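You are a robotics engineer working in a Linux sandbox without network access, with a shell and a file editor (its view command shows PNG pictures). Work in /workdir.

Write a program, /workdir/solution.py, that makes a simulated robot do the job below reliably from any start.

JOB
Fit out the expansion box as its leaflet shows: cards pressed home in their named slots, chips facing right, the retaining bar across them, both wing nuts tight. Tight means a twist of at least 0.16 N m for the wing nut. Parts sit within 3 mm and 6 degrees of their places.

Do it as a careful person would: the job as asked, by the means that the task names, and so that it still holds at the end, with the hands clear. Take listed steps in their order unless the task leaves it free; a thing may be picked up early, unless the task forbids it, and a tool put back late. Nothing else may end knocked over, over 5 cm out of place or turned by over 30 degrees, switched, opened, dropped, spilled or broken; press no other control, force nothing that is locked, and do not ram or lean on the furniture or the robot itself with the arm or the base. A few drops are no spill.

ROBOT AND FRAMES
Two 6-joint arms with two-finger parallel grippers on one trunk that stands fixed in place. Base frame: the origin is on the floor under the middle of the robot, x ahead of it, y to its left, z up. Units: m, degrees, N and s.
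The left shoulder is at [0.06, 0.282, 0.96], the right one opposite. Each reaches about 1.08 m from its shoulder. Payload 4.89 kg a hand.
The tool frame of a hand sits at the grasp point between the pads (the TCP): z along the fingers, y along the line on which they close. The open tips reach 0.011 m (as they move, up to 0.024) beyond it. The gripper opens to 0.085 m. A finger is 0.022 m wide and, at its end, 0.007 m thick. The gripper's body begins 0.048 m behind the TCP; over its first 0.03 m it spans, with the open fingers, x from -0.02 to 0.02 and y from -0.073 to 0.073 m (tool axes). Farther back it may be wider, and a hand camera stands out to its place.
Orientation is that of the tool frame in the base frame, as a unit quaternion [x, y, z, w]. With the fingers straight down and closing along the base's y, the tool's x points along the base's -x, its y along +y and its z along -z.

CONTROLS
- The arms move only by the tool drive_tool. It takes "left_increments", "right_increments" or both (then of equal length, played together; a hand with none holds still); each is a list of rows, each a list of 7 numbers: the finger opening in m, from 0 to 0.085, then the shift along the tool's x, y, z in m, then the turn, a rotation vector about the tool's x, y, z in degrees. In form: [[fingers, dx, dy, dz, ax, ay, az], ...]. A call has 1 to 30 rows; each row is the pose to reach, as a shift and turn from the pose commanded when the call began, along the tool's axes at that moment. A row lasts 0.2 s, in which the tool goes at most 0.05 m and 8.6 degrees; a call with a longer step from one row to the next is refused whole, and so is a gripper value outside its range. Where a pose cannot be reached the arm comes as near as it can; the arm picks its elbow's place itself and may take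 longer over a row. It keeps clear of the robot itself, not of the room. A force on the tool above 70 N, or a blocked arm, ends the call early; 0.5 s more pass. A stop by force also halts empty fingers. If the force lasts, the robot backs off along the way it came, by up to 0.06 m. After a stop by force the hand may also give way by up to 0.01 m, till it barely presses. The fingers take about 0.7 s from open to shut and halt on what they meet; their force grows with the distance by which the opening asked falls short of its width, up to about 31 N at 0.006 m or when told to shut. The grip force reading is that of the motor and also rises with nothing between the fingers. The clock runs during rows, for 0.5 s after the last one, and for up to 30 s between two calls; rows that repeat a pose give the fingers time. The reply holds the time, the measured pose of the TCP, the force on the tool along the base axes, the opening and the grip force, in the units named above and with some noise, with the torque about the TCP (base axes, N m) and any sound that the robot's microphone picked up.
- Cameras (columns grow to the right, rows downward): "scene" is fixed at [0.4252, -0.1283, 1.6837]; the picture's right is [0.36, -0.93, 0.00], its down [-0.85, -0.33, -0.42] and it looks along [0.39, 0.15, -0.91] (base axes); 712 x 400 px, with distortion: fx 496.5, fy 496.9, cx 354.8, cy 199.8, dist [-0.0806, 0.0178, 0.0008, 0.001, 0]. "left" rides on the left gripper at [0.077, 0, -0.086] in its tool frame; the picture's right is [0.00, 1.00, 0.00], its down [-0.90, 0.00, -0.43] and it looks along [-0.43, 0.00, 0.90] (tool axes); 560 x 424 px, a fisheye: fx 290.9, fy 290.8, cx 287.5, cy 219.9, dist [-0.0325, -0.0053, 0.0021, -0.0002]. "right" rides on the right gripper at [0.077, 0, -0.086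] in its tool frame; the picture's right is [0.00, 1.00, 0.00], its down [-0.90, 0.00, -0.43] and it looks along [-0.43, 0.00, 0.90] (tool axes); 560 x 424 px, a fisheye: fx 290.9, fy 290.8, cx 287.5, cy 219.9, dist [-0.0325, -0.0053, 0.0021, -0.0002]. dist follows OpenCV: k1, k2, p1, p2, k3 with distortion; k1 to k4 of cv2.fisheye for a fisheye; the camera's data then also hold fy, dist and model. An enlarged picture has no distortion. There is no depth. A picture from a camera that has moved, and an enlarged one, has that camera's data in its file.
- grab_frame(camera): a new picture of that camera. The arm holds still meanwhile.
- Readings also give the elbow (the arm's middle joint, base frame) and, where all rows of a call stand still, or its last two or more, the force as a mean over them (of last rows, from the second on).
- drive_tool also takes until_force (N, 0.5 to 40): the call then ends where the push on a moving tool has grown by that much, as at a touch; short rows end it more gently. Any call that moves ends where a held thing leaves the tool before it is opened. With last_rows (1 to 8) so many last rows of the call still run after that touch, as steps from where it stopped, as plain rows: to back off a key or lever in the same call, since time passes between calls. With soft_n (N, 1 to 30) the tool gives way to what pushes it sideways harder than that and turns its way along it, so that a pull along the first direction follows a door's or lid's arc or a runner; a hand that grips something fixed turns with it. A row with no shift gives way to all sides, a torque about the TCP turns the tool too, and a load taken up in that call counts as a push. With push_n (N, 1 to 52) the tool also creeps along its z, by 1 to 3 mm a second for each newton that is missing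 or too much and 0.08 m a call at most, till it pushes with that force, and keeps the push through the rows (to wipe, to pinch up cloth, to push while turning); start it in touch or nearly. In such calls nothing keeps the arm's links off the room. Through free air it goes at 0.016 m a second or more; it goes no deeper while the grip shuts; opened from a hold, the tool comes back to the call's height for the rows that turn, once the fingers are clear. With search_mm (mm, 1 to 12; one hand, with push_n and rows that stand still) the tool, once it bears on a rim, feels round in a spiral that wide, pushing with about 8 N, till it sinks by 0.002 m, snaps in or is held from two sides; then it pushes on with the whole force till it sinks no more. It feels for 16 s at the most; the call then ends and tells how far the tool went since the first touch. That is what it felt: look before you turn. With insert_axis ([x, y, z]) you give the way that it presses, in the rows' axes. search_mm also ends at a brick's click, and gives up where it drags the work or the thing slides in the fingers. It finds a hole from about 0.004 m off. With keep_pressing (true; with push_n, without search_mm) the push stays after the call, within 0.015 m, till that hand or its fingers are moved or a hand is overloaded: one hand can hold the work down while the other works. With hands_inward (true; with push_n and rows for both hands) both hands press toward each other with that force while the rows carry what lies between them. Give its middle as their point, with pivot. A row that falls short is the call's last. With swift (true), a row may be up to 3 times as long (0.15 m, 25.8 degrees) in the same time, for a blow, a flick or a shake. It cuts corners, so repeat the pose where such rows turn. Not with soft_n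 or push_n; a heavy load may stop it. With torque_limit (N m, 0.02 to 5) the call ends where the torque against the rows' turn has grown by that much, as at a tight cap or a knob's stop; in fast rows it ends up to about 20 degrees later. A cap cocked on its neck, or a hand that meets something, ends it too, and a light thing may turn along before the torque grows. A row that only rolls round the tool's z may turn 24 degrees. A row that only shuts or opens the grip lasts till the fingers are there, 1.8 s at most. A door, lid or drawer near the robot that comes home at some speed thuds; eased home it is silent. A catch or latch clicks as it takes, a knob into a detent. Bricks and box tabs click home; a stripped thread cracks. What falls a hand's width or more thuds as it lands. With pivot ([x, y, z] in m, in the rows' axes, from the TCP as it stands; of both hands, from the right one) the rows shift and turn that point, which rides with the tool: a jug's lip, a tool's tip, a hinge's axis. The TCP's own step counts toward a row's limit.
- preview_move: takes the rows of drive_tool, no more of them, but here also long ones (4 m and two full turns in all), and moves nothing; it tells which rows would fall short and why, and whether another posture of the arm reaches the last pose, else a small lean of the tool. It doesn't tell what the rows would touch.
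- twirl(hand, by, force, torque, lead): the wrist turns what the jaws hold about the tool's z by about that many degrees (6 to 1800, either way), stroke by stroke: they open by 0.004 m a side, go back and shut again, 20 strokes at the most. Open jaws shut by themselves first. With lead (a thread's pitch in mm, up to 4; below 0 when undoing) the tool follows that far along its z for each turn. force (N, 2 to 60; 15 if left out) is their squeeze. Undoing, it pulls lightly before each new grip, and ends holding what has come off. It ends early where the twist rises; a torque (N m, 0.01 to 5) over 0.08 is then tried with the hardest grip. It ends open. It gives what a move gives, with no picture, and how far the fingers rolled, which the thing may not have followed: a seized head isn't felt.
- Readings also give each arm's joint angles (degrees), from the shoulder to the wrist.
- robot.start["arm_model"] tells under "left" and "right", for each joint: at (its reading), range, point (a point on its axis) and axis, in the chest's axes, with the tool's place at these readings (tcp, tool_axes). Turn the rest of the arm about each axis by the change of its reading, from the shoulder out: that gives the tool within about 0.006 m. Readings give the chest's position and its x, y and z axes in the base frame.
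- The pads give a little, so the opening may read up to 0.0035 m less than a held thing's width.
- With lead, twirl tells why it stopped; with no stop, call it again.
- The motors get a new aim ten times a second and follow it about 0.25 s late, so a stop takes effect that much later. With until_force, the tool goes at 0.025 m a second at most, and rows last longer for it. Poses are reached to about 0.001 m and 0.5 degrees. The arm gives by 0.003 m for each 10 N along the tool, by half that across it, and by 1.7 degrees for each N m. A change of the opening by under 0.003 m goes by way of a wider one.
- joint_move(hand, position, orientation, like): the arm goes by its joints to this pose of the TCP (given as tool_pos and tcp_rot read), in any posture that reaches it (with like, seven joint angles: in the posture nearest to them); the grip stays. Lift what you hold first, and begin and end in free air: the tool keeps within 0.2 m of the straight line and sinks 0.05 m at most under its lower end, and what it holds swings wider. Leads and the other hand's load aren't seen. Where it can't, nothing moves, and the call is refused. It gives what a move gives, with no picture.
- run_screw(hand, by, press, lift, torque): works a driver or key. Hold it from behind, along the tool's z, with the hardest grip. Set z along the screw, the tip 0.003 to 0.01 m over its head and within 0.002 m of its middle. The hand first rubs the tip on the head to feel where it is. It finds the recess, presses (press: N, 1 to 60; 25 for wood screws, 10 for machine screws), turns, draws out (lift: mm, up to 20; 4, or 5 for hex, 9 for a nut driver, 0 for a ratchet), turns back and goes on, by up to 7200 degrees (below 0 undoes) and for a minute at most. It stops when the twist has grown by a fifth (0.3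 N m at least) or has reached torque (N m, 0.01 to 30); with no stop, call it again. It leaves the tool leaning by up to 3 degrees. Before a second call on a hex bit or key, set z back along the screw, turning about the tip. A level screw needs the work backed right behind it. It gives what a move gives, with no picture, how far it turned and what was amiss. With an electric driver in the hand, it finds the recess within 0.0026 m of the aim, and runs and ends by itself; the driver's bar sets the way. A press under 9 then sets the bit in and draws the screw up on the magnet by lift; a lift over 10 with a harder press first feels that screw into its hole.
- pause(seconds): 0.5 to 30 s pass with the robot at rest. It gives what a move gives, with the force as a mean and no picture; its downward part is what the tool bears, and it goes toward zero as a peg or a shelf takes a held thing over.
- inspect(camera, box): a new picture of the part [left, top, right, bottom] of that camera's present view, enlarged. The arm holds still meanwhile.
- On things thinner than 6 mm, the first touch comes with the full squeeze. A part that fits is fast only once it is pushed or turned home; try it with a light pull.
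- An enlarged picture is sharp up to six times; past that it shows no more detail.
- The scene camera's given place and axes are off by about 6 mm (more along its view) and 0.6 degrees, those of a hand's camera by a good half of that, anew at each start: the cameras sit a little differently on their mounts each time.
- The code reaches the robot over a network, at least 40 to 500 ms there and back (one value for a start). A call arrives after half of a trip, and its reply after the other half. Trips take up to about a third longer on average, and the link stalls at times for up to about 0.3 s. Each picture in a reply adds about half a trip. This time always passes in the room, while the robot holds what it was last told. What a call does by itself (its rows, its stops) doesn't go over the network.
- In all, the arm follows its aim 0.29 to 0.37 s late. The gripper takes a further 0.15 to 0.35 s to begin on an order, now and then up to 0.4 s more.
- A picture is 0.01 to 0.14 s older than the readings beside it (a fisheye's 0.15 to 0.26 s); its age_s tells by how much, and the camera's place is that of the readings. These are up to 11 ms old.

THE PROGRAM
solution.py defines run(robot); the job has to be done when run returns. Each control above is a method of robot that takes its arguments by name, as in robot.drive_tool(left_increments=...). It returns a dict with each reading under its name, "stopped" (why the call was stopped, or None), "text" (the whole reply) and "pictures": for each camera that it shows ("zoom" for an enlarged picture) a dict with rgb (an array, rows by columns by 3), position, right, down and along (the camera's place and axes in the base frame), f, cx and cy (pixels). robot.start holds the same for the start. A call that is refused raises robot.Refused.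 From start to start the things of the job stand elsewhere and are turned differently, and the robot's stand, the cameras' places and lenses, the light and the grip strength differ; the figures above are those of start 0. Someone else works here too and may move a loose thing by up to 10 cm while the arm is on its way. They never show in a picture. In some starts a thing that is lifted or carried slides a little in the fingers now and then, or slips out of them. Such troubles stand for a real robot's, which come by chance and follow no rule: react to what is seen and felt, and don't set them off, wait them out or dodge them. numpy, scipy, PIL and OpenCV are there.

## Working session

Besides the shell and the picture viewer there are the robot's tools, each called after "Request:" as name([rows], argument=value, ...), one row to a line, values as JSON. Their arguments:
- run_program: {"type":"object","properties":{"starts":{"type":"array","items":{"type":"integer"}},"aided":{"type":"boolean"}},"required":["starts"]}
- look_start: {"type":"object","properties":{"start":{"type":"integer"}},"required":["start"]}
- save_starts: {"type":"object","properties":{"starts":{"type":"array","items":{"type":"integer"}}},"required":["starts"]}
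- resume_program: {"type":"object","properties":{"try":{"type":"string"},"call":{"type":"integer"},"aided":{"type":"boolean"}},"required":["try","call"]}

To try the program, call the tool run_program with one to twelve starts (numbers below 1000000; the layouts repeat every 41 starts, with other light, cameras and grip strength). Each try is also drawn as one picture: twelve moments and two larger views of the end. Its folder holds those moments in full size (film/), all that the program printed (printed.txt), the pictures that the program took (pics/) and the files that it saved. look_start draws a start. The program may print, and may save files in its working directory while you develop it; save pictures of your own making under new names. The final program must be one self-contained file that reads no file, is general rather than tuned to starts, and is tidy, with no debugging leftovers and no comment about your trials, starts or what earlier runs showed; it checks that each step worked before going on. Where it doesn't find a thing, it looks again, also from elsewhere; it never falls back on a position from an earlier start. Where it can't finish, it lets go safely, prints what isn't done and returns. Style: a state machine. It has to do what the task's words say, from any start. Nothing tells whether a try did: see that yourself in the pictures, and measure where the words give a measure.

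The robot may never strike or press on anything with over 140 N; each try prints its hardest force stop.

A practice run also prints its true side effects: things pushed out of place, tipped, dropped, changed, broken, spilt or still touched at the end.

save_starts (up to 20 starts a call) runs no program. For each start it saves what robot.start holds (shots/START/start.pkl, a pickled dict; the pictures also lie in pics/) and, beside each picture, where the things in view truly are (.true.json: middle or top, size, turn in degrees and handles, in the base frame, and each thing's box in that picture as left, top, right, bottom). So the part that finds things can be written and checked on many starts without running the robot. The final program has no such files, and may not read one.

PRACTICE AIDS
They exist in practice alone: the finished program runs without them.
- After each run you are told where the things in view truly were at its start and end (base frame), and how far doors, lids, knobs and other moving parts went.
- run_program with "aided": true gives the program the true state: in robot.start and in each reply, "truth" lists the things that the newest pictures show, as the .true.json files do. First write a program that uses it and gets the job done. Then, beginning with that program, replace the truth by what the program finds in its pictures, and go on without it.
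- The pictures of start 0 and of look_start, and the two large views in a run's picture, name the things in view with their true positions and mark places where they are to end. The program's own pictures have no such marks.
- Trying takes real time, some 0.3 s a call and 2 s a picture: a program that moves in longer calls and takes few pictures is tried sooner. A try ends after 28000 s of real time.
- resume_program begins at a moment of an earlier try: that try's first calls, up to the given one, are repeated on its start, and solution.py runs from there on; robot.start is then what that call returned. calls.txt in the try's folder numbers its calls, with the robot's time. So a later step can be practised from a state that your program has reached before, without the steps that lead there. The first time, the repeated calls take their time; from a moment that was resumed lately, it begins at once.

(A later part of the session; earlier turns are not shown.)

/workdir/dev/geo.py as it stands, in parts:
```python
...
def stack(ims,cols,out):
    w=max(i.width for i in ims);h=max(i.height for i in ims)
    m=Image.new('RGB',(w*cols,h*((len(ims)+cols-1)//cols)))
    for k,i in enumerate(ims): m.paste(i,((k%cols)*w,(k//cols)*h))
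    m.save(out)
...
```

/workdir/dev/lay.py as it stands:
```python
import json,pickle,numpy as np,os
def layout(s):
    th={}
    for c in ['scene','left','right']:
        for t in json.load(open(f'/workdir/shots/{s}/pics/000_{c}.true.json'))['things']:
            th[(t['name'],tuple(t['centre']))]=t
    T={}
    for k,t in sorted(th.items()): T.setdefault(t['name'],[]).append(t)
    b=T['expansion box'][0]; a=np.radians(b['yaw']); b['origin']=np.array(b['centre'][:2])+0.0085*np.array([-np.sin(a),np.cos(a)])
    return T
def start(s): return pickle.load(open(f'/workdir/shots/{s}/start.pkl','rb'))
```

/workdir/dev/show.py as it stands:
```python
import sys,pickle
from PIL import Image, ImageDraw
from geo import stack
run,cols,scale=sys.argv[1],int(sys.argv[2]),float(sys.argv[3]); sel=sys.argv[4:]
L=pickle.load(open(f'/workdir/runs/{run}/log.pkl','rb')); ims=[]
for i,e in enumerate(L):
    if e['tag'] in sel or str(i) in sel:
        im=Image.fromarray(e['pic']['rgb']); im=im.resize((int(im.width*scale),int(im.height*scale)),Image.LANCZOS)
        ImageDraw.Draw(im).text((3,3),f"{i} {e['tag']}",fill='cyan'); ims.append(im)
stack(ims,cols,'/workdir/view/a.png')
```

```bash
cd /workdir/dev; python3 - <<'EOF'
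import pickle
for r in ['005_start0','006_start0','007_start0','008_start0']:
    L=pickle.load(open(f'../runs/{r}/log.pkl','rb'))
    print(r,[(i,e['tag']) for i,e in enumerate(L)])
EOF
python3 show.py 006_start0 4 0.65 18 19 20 21 22 23 24 25; cp ../view/a.png ../view/b.png; python3 show.py 007_start0 4 0.65 0 1 2 3 4 5 6 7 8 9 10 11
```

```text
005_start0 [(0, 'f'), (1, 'box'), (2, 'post'), (3, 'half'), (4, 'post'), (5, 'half'), (6, 'f'), (7, 'box'), (8, 'post'), (9, 'half'), (10, 'post'), (11, 'half'), (12, 'f'), (13, 'box'), (14, 'post'), (15, 'half'), (16, 'post'), (17, 'half'), (18, 'f'), (19, 'box'), (20, 'post'), (21, 'half'), (22, 'post'), (23, 'half'), (24, 'f'), (25, 'box'), (26, 'post'), (27, 'half'), (28, 'post'), (29, 'half'), (30, 'f'), (31, 'box'), (32, 'post'), (33, 'half'), (34, 'post'), (35, 'half')]
006_start0 [(0, 'box'), (1, 'box'), (2, 'box'), (3, 'box'), (4, 'bar'), (5, 'barend'), (6, 'barend'), (7, 'bar'), (8, 'barend'), (9, 'barend'), (10, 'bar'), (11, 'barend'), (12, 'barend'), (13, 'nut'), (14, 'nut'), (15, 'nut'), (16, 'nut'), (17, 'nut'), (18, 'cards'), (19, 'card'), (20, 'cards'), (21, 'card'), (22, 'cards'), (23, 'card'), (24, 'cards'), (25, 'card'), (26, 'above'), (27, 'at'), (28, 'grip'), (29, 'held'), (30, 'held'), (31, 'scene'), (32, 'over'), (33, 'scene'), (34, 'in'), (35, 'after')]
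007_start0 [(0, 'box'), (1, 'box'), (2, 'box'), (3, 'box'), (4, 'box'), (5, 'box'), (6, 'box'), (7, 'box'), (8, 'box'), (9, 'box'), (10, 'side'), (11, 'side'), (12, 'side'), (13, 'side'), (14, 'over'), (15, 'in'), (16, 'after')]
008_start0 [(0, 'over'), (1, 'after'), (2, 'over'), (3, 'after')]
```

View /workdir/view/b.png

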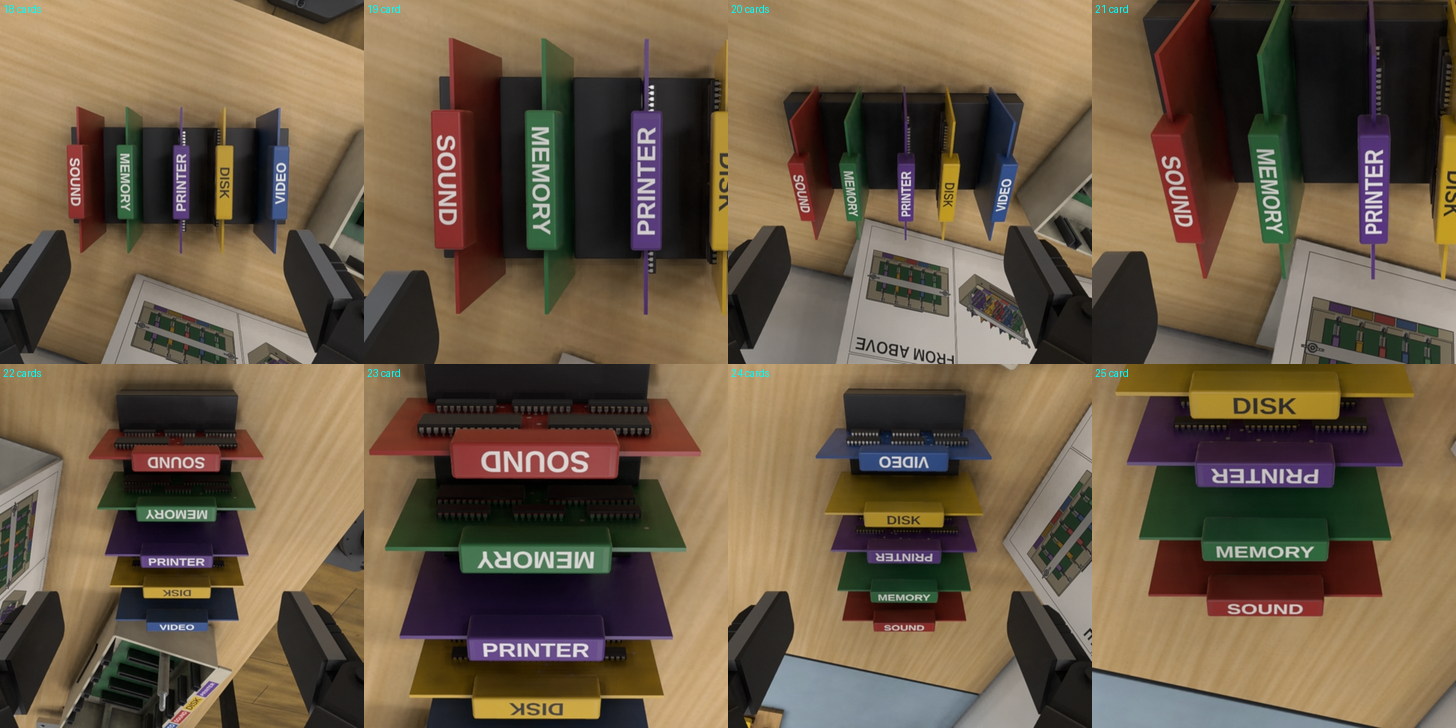

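View /workdir/view/a.png

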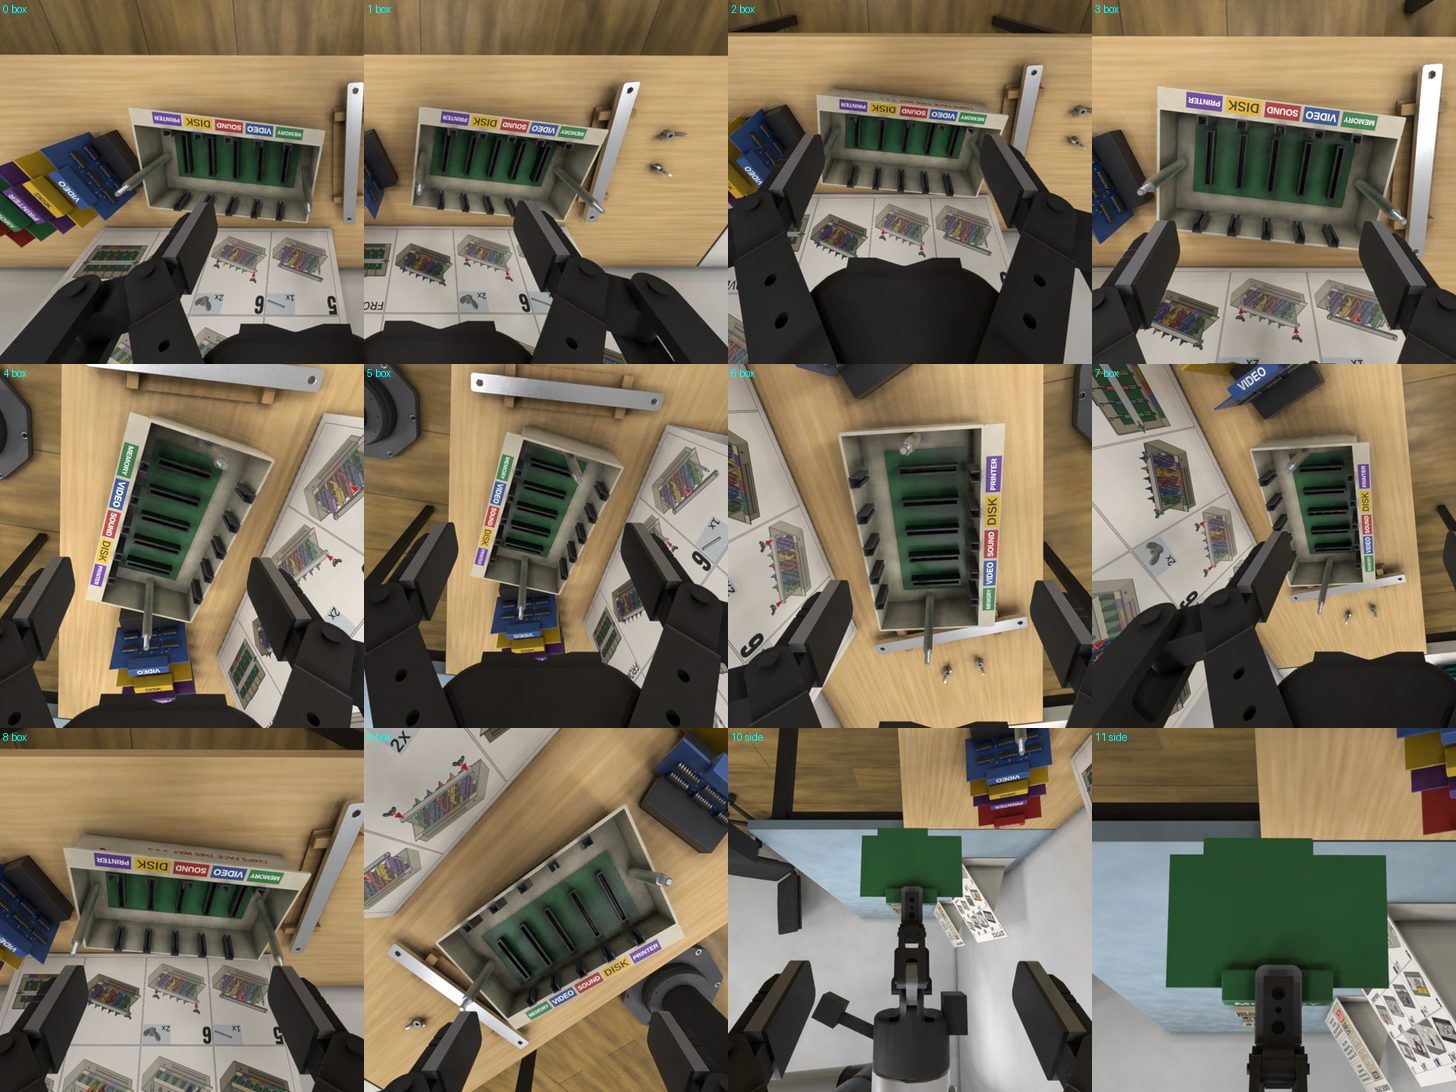

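```bash
cd /workdir/dev; python3 show.py 006_start0 3 0.9 26 27 28 29 30 32; python3 - <<'EOF'
from lay import *
for s in range(40):
    T=layout(s); l=T.get('expansion box leaflet')
    print(s, l[0]['centre'] if l else None, l[0]['yaw'] if l else None, np.round(T['expansion box'][0]['origin'],3), T['expansion box'][0]['yaw'], [ (n['centre'][:2],n['yaw']) for n in T.get('wing nut',[])], T['card holder'][0]['centre'][:2] if 'card holder' in T else None, T['card holder'][0]['yaw'] if 'card holder' in T else None, T['retaining bar'][0]['centre'][:2] if 'retaining bar' in T else None,T['retaining bar'][0]['yaw'] if 'retaining bar' in T else None)
EOF
```

```text
0 None None [0.747 0.085] -97.0 [([0.706, 0.346], -75.0), ([0.763, 0.357], 61.0)] [0.775, -0.171] -70.0 [0.744, 0.257] 5.0
1 None None [ 0.849 -0.021] -85.0 [([0.765, 0.298], 0.0), ([0.962, 0.296], -12.0)] [0.799, -0.29] -93.0 [0.84, 0.172] -11.0
2 [0.931, 0.0, 0.889] -90.0 [0.775 0.001] -85.0 [([0.776, 0.292], 145.0), ([0.82, 0.418], 149.0)] [0.79, -0.273] -100.0 [0.719, 0.186] 17.0
3 [0.968, -0.065, 0.889] -90.0 [ 0.807 -0.016] -97.0 [([0.782, 0.342], 32.0), ([0.979, 0.222], 35.0)] [0.798, -0.303] -86.0 [0.776, 0.179] 4.0
4 None None [0.742 0.005] -100.0 [([0.668, 0.376], -56.0), ([0.821, 0.28], -69.0)] [0.734, -0.258] -92.0 [0.752, 0.205] -3.0
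5 [0.94, 0.04, 0.889] -89.0 [0.72  0.066] -87.0 [([0.699, 0.42], 35.0), ([0.788, 0.44], 0.0)] [0.791, -0.214] -77.0 [0.764, 0.288] -5.0
6 None None [ 0.516 -0.497] -139.0 [([0.643, -0.226], -46.0), ([0.728, -0.201], -110.0)] [0.291, -0.689] -140.0 [0.723, -0.364] -49.0
7 [0.903, 0.013, 0.889] -93.0 [0.73  0.061] 96.0 [([0.682, 0.333], 1.0), ([0.733, 0.38], -31.0)] [0.721, -0.197] -97.0 [0.821, 0.283] -1.0
8 None None [ 0.756 -0.055] -77.0 [([0.727, 0.289], 142.0), ([0.864, 0.361], -99.0)] [0.714, -0.332] -84.0 [0.733, 0.121] 4.0
9 [0.984, -0.153, 0.889] -93.0 [ 0.771 -0.101] -82.0 [([0.867, 0.186], -161.0), ([0.942, 0.244], -115.0)] [0.822, -0.395] -88.0 [0.826, 0.115] -4.0
10 None None [0.818 0.019] 105.0 [([0.737, 0.302], 90.0), ([0.97, 0.328], -79.0)] None None [0.885, 0.228] -1.0
11 None None [0.797 0.104] -65.0 [([0.743, 0.432], -69.0), ([0.983, 0.366], 23.0)] [0.789, -0.197] -84.0 [0.812, 0.352] -10.0
12 [1.041, -0.066, 0.889] -89.0 [ 0.866 -0.086] -101.0 [([0.837, 0.265], -65.0), ([0.889, 0.182], 58.0)] [0.818, -0.37] -99.0 [0.858, 0.107] -11.0
13 [0.638, 0.616, 0.889] -47.0 [0.459 0.514] -139.0 [([0.245, 0.713], 132.0), ([0.277, 0.759], -171.0)] [0.627, 0.328] -23.0 [0.342, 0.609] 49.0
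14 [0.918, -0.132, 0.889] -92.0 [ 0.728 -0.015] -101.0 [([0.7, 0.361], 136.0), ([0.941, 0.268], -31.0)] [0.725, -0.296] -52.0 [0.755, 0.182] 2.0
15 None None [ 0.482 -0.489] -42.0 [([0.703, -0.282], -88.0), ([0.812, -0.325], 119.0)] [0.297, -0.611] -130.0 [0.582, -0.377] -75.0
16 None None [ 0.791 -0.029] -89.0 [([0.769, 0.227], 16.0), ([0.983, 0.166], -49.0)] [0.844, -0.279] -80.0 [0.803, 0.155] -1.0
17 None None [ 0.501 -0.529] -127.0 [([0.742, -0.206], -49.0), ([0.779, -0.3], -116.0)] [0.272, -0.663] -125.0 [0.649, -0.354] -42.0
18 [0.94, 0.043, 0.889] -90.0 [0.739 0.085] -109.0 [([0.738, 0.412], 88.0), ([0.863, 0.442], -79.0)] [0.712, -0.245] -81.0 [0.764, 0.286] 11.0
19 None None [ 0.732 -0.084] -78.0 [([0.802, 0.225], 138.0), ([0.908, 0.233], 15.0)] [0.696, -0.348] -98.0 [0.743, 0.105] -6.0
20 [0.877, -0.225, 0.889] -93.0 [ 0.692 -0.06 ] -93.0 [([0.7, 0.278], -3.0), ([0.853, 0.189], 159.0)] [0.69, -0.371] -76.0 [0.74, 0.127] 4.0
21 [0.938, -0.045, 0.889] -89.0 [ 0.743 -0.053] -74.0 [([0.639, 0.255], 124.0), ([0.791, 0.234], 101.0)] [0.731, -0.312] -80.0 [0.739, 0.129] 9.0
22 [0.643, 0.604, 0.889] -48.0 [0.502 0.49 ] -51.0 [([0.237, 0.739], -142.0), ([0.366, 0.786], -30.0)] [0.67, 0.282] -64.0 [0.35, 0.622] 72.0
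23 None None [0.764 0.025] -109.0 [([0.749, 0.345], -48.0), ([0.87, 0.276], 113.0)] [0.766, -0.238] -86.0 [0.718, 0.245] -21.0
24 None None [0.864 0.041] -102.0 [([0.776, 0.441], 21.0), ([0.936, 0.431], -36.0)] [0.806, -0.214] -97.0 [0.858, 0.311] 6.0
25 None None [ 0.827 -0.008] -75.0 [([0.742, 0.304], 116.0), ([0.837, 0.266], 131.0)] None None [0.807, 0.188] 9.0
26 [0.892, -0.049, 0.889] -93.0 [ 0.734 -0.015] -91.0 [([0.664, 0.296], -3.0), ([0.75, 0.378], 24.0)] [0.741, -0.269] -94.0 [0.864, 0.22] 1.0
27 None None [ 0.886 -0.003] -93.0 [([0.769, 0.348], -85.0), ([0.947, 0.406], -21.0)] [0.795, -0.277] -106.0 [0.893, 0.249] -12.0
28 [0.546, -0.709, 0.889] -134.0 [ 0.467 -0.532] -123.0 [([0.599, -0.255], -85.0), ([0.729, -0.358], -90.0)] [0.22, -0.706] -153.0 [0.588, -0.374] -67.0
29 [0.936, 0.103, 0.889] -89.0 [0.751 0.077] -81.0 [([0.695, 0.377], 122.0), ([0.782, 0.372], -62.0)] [0.771, -0.169] -97.0 [0.765, 0.265] 0.0
30 None None [0.752 0.112] -104.0 [([0.705, 0.461], 119.0), ([0.912, 0.393], 33.0)] [0.681, -0.144] -83.0 [0.731, 0.346] 7.0
31 [1.008, 0.064, 0.889] -91.0 [0.791 0.144] 88.0 [([0.824, 0.424], 14.0), ([0.864, 0.461], 5.0)] [0.846, -0.195] -69.0 [0.863, 0.352] -14.0
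32 None None [0.75  0.105] -93.0 [([0.702, 0.376], -35.0), ([0.855, 0.377], 171.0)] [0.793, -0.177] -84.0 [0.839, 0.297] -5.0
33 None None [ 0.733 -0.046] 117.0 [([0.681, 0.317], -173.0), ([0.886, 0.255], -40.0)] [0.674, -0.3] -89.0 [0.749, 0.152] -3.0
34 None None [ 0.678 -0.079] -89.0 [([0.609, 0.301], 35.0), ([0.695, 0.288], -173.0)] [0.713, -0.341] -75.0 [0.714, 0.129] 18.0
35 None None [0.831 0.151] -85.0 [([0.852, 0.451], 110.0), ([1.02, 0.466], 142.0)] [0.86, -0.133] -101.0 [0.808, 0.355] -20.0
36 None None [ 0.827 -0.005] -94.0 [([0.794, 0.264], 59.0), ([0.799, 0.334], -1.0)] [0.799, -0.274] -112.0 [0.84, 0.18] -6.0
37 [0.984, 0.064, 0.889] -89.0 [0.784 0.096] -91.0 [([0.77, 0.409], 170.0), ([0.957, 0.448], 177.0)] [0.789, -0.156] -89.0 [0.798, 0.277] -12.0
38 None None [0.794 0.058] 92.0 [([0.749, 0.43], 46.0), ([0.813, 0.34], -117.0)] [0.746, -0.228] -99.0 [0.84, 0.24] 0.0
39 None None [0.79 0.05] -109.0 [([0.833, 0.423], -151.0), ([0.884, 0.356], 171.0)] [0.737, -0.235] -78.0 [0.761, 0.271] 3.0
```

View /workdir/view/a.png

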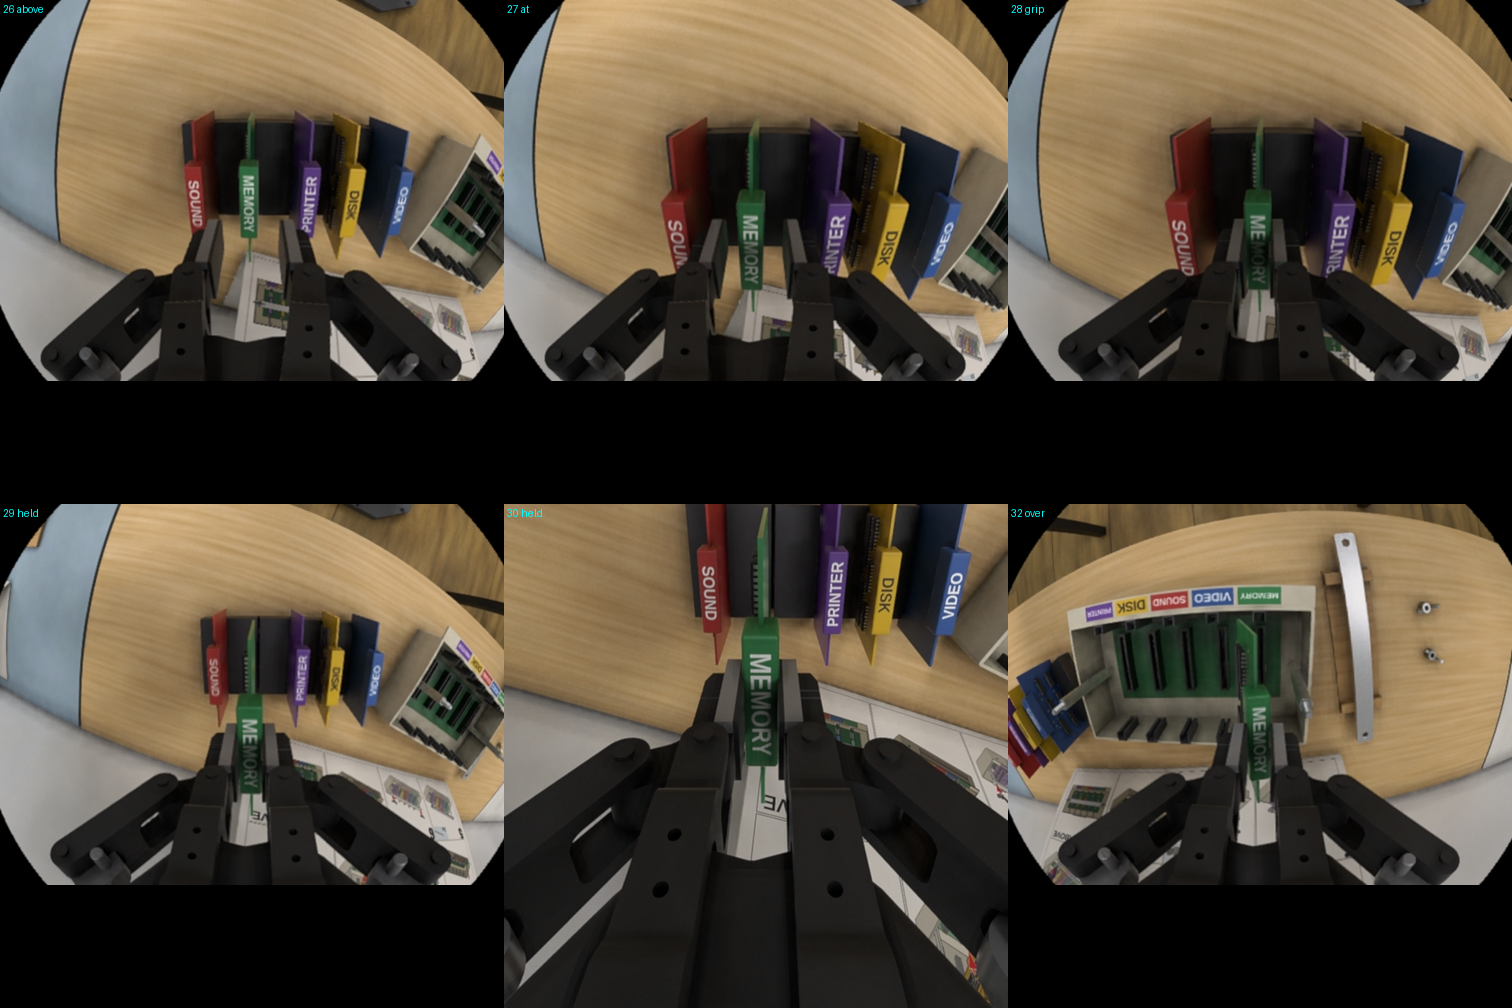

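```bash
cd /workdir/dev; cat r1.py; python3 - <<'EOF'
from lay import *
s=start(0); print(s.keys()); import pprint; pprint.pprint(s['arm_model'],width=200); print({k:(v if k!='rgb' else v.shape) for k,v in s['pictures']['left'].items()}); print({k:(v if k!='rgb' else v.shape) for k,v in s['pictures']['scene'].items()})
print(layout(2)['expansion box leaflet'],layout(2)['memory card'],layout(2)['bar rest'])
for k in range(40):
    s=start(k); print(k,s['left_tool_pos'],s['left_tcp_rot'],s['right_tool_pos'],s['right_tcp_rot'],s['left_joint angles'][-1],s['right_joint angles'][-1])
EOF
```

```text
from lay import *
d=start(0)
for h in ('left','right'):
    P=np.array(d['arm_model'][h]['point']); ax=np.array(d['arm_model'][h]['axis']); n=ax[1]
    pl=lambda v:np.linalg.norm(v-n*(v@n))
    print(pl(P[3]-P[1]),pl(P[4]-P[3]),(P[5]-P[0])@n,(P[6]-P[5])@ax[5],(P[5]-d['arm_model'][h]['tcp'])[2])
def slack(p,z,side):
    r=np.hypot(p[0]-.06,p[1]-side*.42); x=np.sqrt(r*r-.133**2)-.1
    return 0.817-np.hypot(x,z+.242-.96)
for s in range(40):
    T=layout(s); b=T['expansion box'][0]; a=np.radians(b['yaw']); ex=np.array([np.cos(a),np.sin(a)])
    f=lambda p,z:'%4.0f/%4.0f'%(slack(p,z,1)*1000,slack(p,z,-1)*1000)
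    lf=T.get('expansion box leaflet')
    print('%2d'%s,'posts',*[f(b['origin']+k*.104*ex,.89) for k in(-1,1)],'| slots',*[f(b['origin']+k*.072*ex,.91) for k in(-1,0,1)],'| vid,snd',f(T['video card'][0]['centre'],.87),f(T['sound card'][0]['centre'],.87),'| bar',f(T['retaining bar'][0]['centre'],.78),'nuts',*[f(n['centre'],.77) for n in T['wing nut']])
dict_keys(['stopped', 'text', 'time_s', 'left_tool_pos', 'left_tcp_rot', 'left_contact_force', 'left_moment', 'left_grip_width', 'left_gripper_force', 'left_joint angles', 'left_elbow', 'right_tool_pos', 'right_tcp_rot', 'right_contact_force', 'right_moment', 'right_grip_width', 'right_gripper_force', 'right_joint angles', 'right_elbow', 'chest position', 'chest axes', 'pictures', 'arm_model'])
{'left': {'at': [-0.11, 7.41, 0.0, 98.04, 105.47, 89.98, -0.1],
          'axis': [[0.0, 0.0, -1.0], [-0.0019, 1.0, 0.0], [0.0, 0.0, 0.0], [-0.0019, 1.0, 0.0], [0.0019, -1.0, 0.0], [1.0, 0.0019, 0.0003], [-0.0003, 0.0003, 1.0]],
          'point': [[0.06, 0.42, 0.0], [0.0603, 0.282, 0.0], [0.0603, 0.282, 0.0], [0.1148, 0.4131, 0.4215], [0.4927, 0.4138, 0.317], [0.4929, 0.2868, 0.317], [0.5929, 0.287, 0.217]],
          'range': [[-170.0, 170.0], [-95.0, 112.0], [0.0, 0.0], [2.0, 164.0], [-66.0, 273.0], [-170.0, 170.0], [-175.0, 175.0]],
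          'slides': [False, False, False, False, False, False, False],
          'tcp': [0.593, 0.2869, 0.075],
          'tool_axes': [[-1.0, -0.0002, -0.0003], [-0.0002, 1.0, -0.0003], [0.0003, -0.0003, -1.0]]},
 'right': {'at': [9.43, 0.27, 0.0, 98.71, 98.98, 90.0, 9.43],
           'axis': [[0.0, 0.0, 1.0], [-0.1638, 0.9865, 0.0], [0.0, 0.0, 0.0], [-0.1638, 0.9865, 0.0], [0.1638, -0.9865, 0.0], [-0.9865, -0.1638, 0.0001], [-0.0001, 0.0, -1.0]],
           'point': [[0.06, -0.42, 0.0], [0.0374, -0.2839, 0.0], [0.0374, -0.2839, 0.0], [0.0608, -0.4128, 0.425], [0.4428, -0.3494, 0.3638], [0.422, -0.2241, 0.3638], [0.5206, -0.2077, 0.2638]],
           'range': [[-170.0, 170.0], [-95.0, 112.0], [0.0, 0.0], [2.0, 164.0], [-66.0, 273.0], [-170.0, 170.0], [-175.0, 175.0]],
           'slides': [False, False, False, False, False, False, False],
           'tcp': [0.5206, -0.2077, 0.1217],
           'tool_axes': [[-1.0, 0.0, 0.0001], [0.0, 1.0, 0.0], [-0.0001, 0.0, -1.0]]}}
{'position': array([0.5155, 0.2875, 1.1213]), 'right': array([-0.0011,  1.    , -0.    ]), 'down': array([0.9026, 0.001 , 0.4306]), 'along': array([ 4.306e-01,  4.000e-04, -9.026e-01]), 'f': 290.9, 'cx': 287.5, 'cy': 219.9, 'fy': 290.8, 'dist': array([-0.0325, -0.0053,  0.0021, -0.0002]), 'model': 'fisheye', 'age_s': 0.19, 'rgb': (424, 560, 3)}
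{'position': array([ 0.4252, -0.1283,  1.6837]), 'right': array([ 0.3602, -0.9329,  0.    ]), 'down': array([-0.8472, -0.3271, -0.4186]), 'along': array([ 0.3905,  0.1508, -0.9082]), 'f': 496.5, 'cx': 354.8, 'cy': 199.8, 'fy': 496.9, 'dist': array([-0.0806,  0.0178,  0.0008,  0.001 ,  0.    ]), 'model': 'radial', 'age_s': 0.052, 'rgb': (400, 712, 3)}
[{'name': 'expansion box leaflet', 'centre': [0.931, 0.0, 0.889], 'size': [0.42, 0.105, 0.298], 'yaw': -90.0, 'tilt': 0, 'foot_top_z': [0.74, 1.038], 'box': [326, 289, 588, 496]}] [{'name': 'memory card', 'centre': [0.783, -0.309, 0.788], 'size': [0.012, 0.11, 0.086], 'yaw': -100.0, 'tilt': 2, 'foot_top_z': [0.745, 0.831], 'box': [292, 286, 310, 362]}] [{'name': 'bar rest', 'centre': [0.719, 0.186, 0.747], 'size': [0.05, 0.16, 0.015], 'yaw': -73.0, 'tilt': 0, 'foot_top_z': [0.74, 0.755], 'box': [518, 229, 545, 295]}]
0 [0.5931, 0.287, 1.035] [0.0, 1.0, 0.0, 0.0] [0.5205, -0.2077, 1.0817] [0.0, 1.0, 0.0, 0.0] -0.1 9.4
1 [0.6274, 0.113, 1.0248] [0.0, 1.0, 0.0, 0.0] [0.5974, -0.3961, 1.0375] [0.0, 1.0, 0.0, 0.0] 16.4 -11.9
2 [0.5771, 0.2099, 1.0466] [0.0, 1.0, 0.0, 0.0] [0.5234, -0.3307, 1.0203] [0.0, 1.0, 0.0, 0.0] 8.2 -5.6
3 [0.6857, 0.204, 0.9944] [0.0, 1.0, 0.0, 0.0] [0.664, -0.3501, 1.0267] [0.0, 1.0, 0.0, 0.0] 7.4 -6.1
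4 [0.5437, 0.1363, 1.0747] [0.0, 1.0, 0.0, 0.0] [0.5035, -0.2462, 1.0861] [0.0, 1.0, 0.0, 0.0] 16.6 5.0
5 [0.6005, 0.2014, 1.0187] [0.0, 1.0, 0.0, 0.0] [0.6462, -0.2352, 1.0266] [0.0, 1.0, 0.0, 0.0] 8.7 4.9
6 [0.4661, -0.0884, 1.0621] [0.0, 1.0, 0.0, 0.0] [0.2071, -0.9217, 1.0593] [0.0, 1.0, 0.0, 0.0] 39.5 -88.5
7 [0.5805, 0.1649, 1.0854] [0.0, 1.0, 0.0, 0.0] [0.5445, -0.2635, 1.0207] [0.0, 1.0, 0.0, 0.0] 12.7 2.7
8 [0.5523, 0.0947, 1.0273] [0.0, 1.0, 0.0, 0.0] [0.6495, -0.4416, 1.0124] [0.0, 1.0, 0.0, 0.0] 20.3 -15.2
9 [0.5891, 0.1054, 1.0908] [0.0, 1.0, 0.0, 0.0] [0.6843, -0.4246, 1.0378] [0.0, 1.0, 0.0, 0.0] 18.1 -12.8
10 [0.5386, 0.1551, 1.0185] [0.0, 1.0, 0.0, 0.0] [0.5001, -0.3455, 1.1028] [0.0, 1.0, 0.0, 0.0] 14.8 -7.9
11 [0.5181, 0.2138, 1.091] [0.0, 1.0, 0.0, 0.0] [0.5304, -0.1808, 1.1007] [0.0, 1.0, 0.0, 0.0] 8.7 12.3
12 [0.6413, 0.083, 1.0095] [0.0, 1.0, 0.0, 0.0] [0.5542, -0.3571, 1.0457] [0.0, 1.0, 0.0, 0.0] 18.6 -8.4
13 [0.3901, 0.4769, 1.0153] [0.0, 1.0, 0.0, 0.0] [0.5601, 0.0103, 1.0123] [0.0, 1.0, 0.0, 0.0] -33.3 29.0
14 [0.5531, 0.0897, 1.0254] [0.0, 1.0, 0.0, 0.0] [0.6363, -0.3854, 1.0101] [0.0, 1.0, 0.0, 0.0] 20.8 -10.0
15 [0.4724, -0.0408, 1.1029] [0.0, 1.0, 0.0, 0.0] [0.2071, -0.9211, 1.0426] [0.0, 1.0, 0.0, 0.0] 35.7 -88.5
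16 [0.6333, 0.1393, 1.0292] [0.0, 1.0, 0.0, 0.0] [0.5222, -0.3261, 1.011] [0.0, 1.0, 0.0, 0.0] 14.0 -5.0
17 [0.4651, -0.0933, 1.0535] [0.0, 1.0, 0.0, 0.0] [0.2057, -0.9289, 1.0183] [0.0, 1.0, 0.0, 0.0] 39.9 -88.6
18 [0.6919, 0.313, 1.0291] [0.0, 1.0, 0.0, 0.0] [0.5961, -0.3019, 1.0721] [0.0, 1.0, 0.0, 0.0] -2.4 -1.8
19 [0.5475, 0.1197, 1.0566] [-0.001, 1.0, 0.0, 0.0] [0.5377, -0.3856, 1.0787] [-0.001, 1.0, -0.001, 0.0] 18.2 -12.1
20 [0.5511, 0.1024, 1.0236] [0.0, 1.0, 0.0, 0.0] [0.5622, -0.4121, 1.0745] [0.0, 1.0, 0.0, 0.0] 19.7 -14.5
21 [0.5816, 0.1585, 1.0265] [0.0, 1.0, 0.0, 0.0] [0.4813, -0.3639, 1.0205] [0.0, 1.0, 0.0, 0.0] 13.4 -10.8
22 [0.2998, 0.7731, 0.992] [0.0, 1.0, 0.0, 0.0] [0.5599, 0.0181, 1.0583] [0.0, 1.0, 0.0, 0.0] -74.1 29.6
23 [0.5463, 0.1256, 1.0962] [0.0, 1.0, 0.0, 0.0] [0.5812, -0.3255, 1.0165] [0.0, 1.0, 0.0, 0.0] 17.6 -4.4
24 [0.5869, 0.2435, 1.035] [-0.001, 1.0, 0.0, 0.0] [0.6962, -0.323, 1.0057] [0.0, 1.0, 0.0, 0.0] 4.6 -3.4
25 [0.5393, 0.1527, 1.049] [-0.001, 1.0, 0.0, 0.0] [0.5491, -0.3876, 1.0628] [-0.001, 1.0, -0.001, 0.0] 15.1 -12.1
26 [0.6096, 0.1248, 1.0521] [0.0, 1.0, 0.0, 0.0] [0.6014, -0.3434, 1.0354] [0.0, 1.0, 0.0, 0.0] 15.9 -6.2
27 [0.5305, 0.1815, 1.0916] [0.0, 1.0, 0.0, 0.0] [0.5174, -0.3159, 1.0303] [0.0, 1.0, 0.0, 0.0] 12.2 -3.8
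28 [0.4731, -0.0317, 1.1021] [0.0, 1.0, 0.0, 0.0] [0.3026, -0.7754, 1.0117] [0.0, 1.0, 0.0, 0.0] 34.9 -73.8
29 [0.5632, 0.2505, 0.9978] [0.0, 1.0, 0.0, 0.0] [0.5357, -0.2869, 1.0966] [0.0, 1.0, 0.0, 0.0] 4.0 -0.1
30 [0.5078, 0.2373, 1.0943] [0.0, 1.0, 0.0, 0.0] [0.5918, -0.2683, 1.0278] [0.0, 1.0, 0.0, 0.0] 6.1 1.9
31 [0.7126, 0.3017, 1.012] [0.0, 1.0, 0.0, 0.0] [0.6125, -0.249, 1.0099] [0.0, 1.0, 0.0, 0.0] -1.4 3.8
32 [0.6865, 0.3623, 1.0613] [0.0, 1.0, 0.0, 0.0] [0.5645, -0.2429, 1.0877] [0.0, 1.0, 0.0, 0.0] -7.0 4.8
33 [0.5844, 0.1532, 1.0421] [0.0, 1.0, 0.0, 0.0] [0.6584, -0.4164, 1.0182] [0.0, 1.0, 0.0, 0.0] 13.8 -12.6
34 [0.551, 0.1032, 1.0979] [-0.001, 1.0, 0.0, 0.0] [0.5481, -0.484, 1.0973] [0.0, 1.0, 0.0, 0.0] 19.6 -23.3
35 [0.5663, 0.2566, 1.0173] [0.0, 1.0, 0.0, 0.0] [0.5742, -0.215, 1.0836] [0.0, 1.0, 0.0, 0.0] 3.3 7.7
36 [0.5406, 0.1479, 1.0334] [-0.001, 1.0, 0.0, 0.0] [0.5646, -0.3407, 1.0835] [0.0, 1.0, 0.0, 0.0] 15.5 -6.3
37 [0.6893, 0.2396, 1.0143] [0.0, 1.0, 0.0, 0.0] [0.5295, -0.1841, 1.0078] [0.0, 1.0, 0.0, 0.0] 4.2 11.9
38 [0.5158, 0.2199, 1.0862] [0.0, 1.0, 0.0, 0.0] [0.5157, -0.2198, 1.0658] [0.0, 1.0, 0.0, 0.0] 8.1 8.1
39 [0.5434, 0.1374, 1.0983] [-0.001, 1.0, 0.0, 0.0] [0.5999, -0.3784, 1.0933] [-0.001, 1.0, -0.001, 0.0] 16.5 -9.9
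```

```bash
cd /workdir/dev; python3 - <<'EOF'
from lay import *
from PIL import Image, ImageDraw
from geo import stack
ims=[]
for s in range(40):
    im=Image.fromarray(start(s)['pictures']['left']['rgb'][:300]).resize((336,180),Image.LANCZOS); ImageDraw.Draw(im).text((3,3),str(s),fill='cyan'); ims.append(im)
stack(ims,5,'../view/a.png')
EOF
```

```text
(no output)
```

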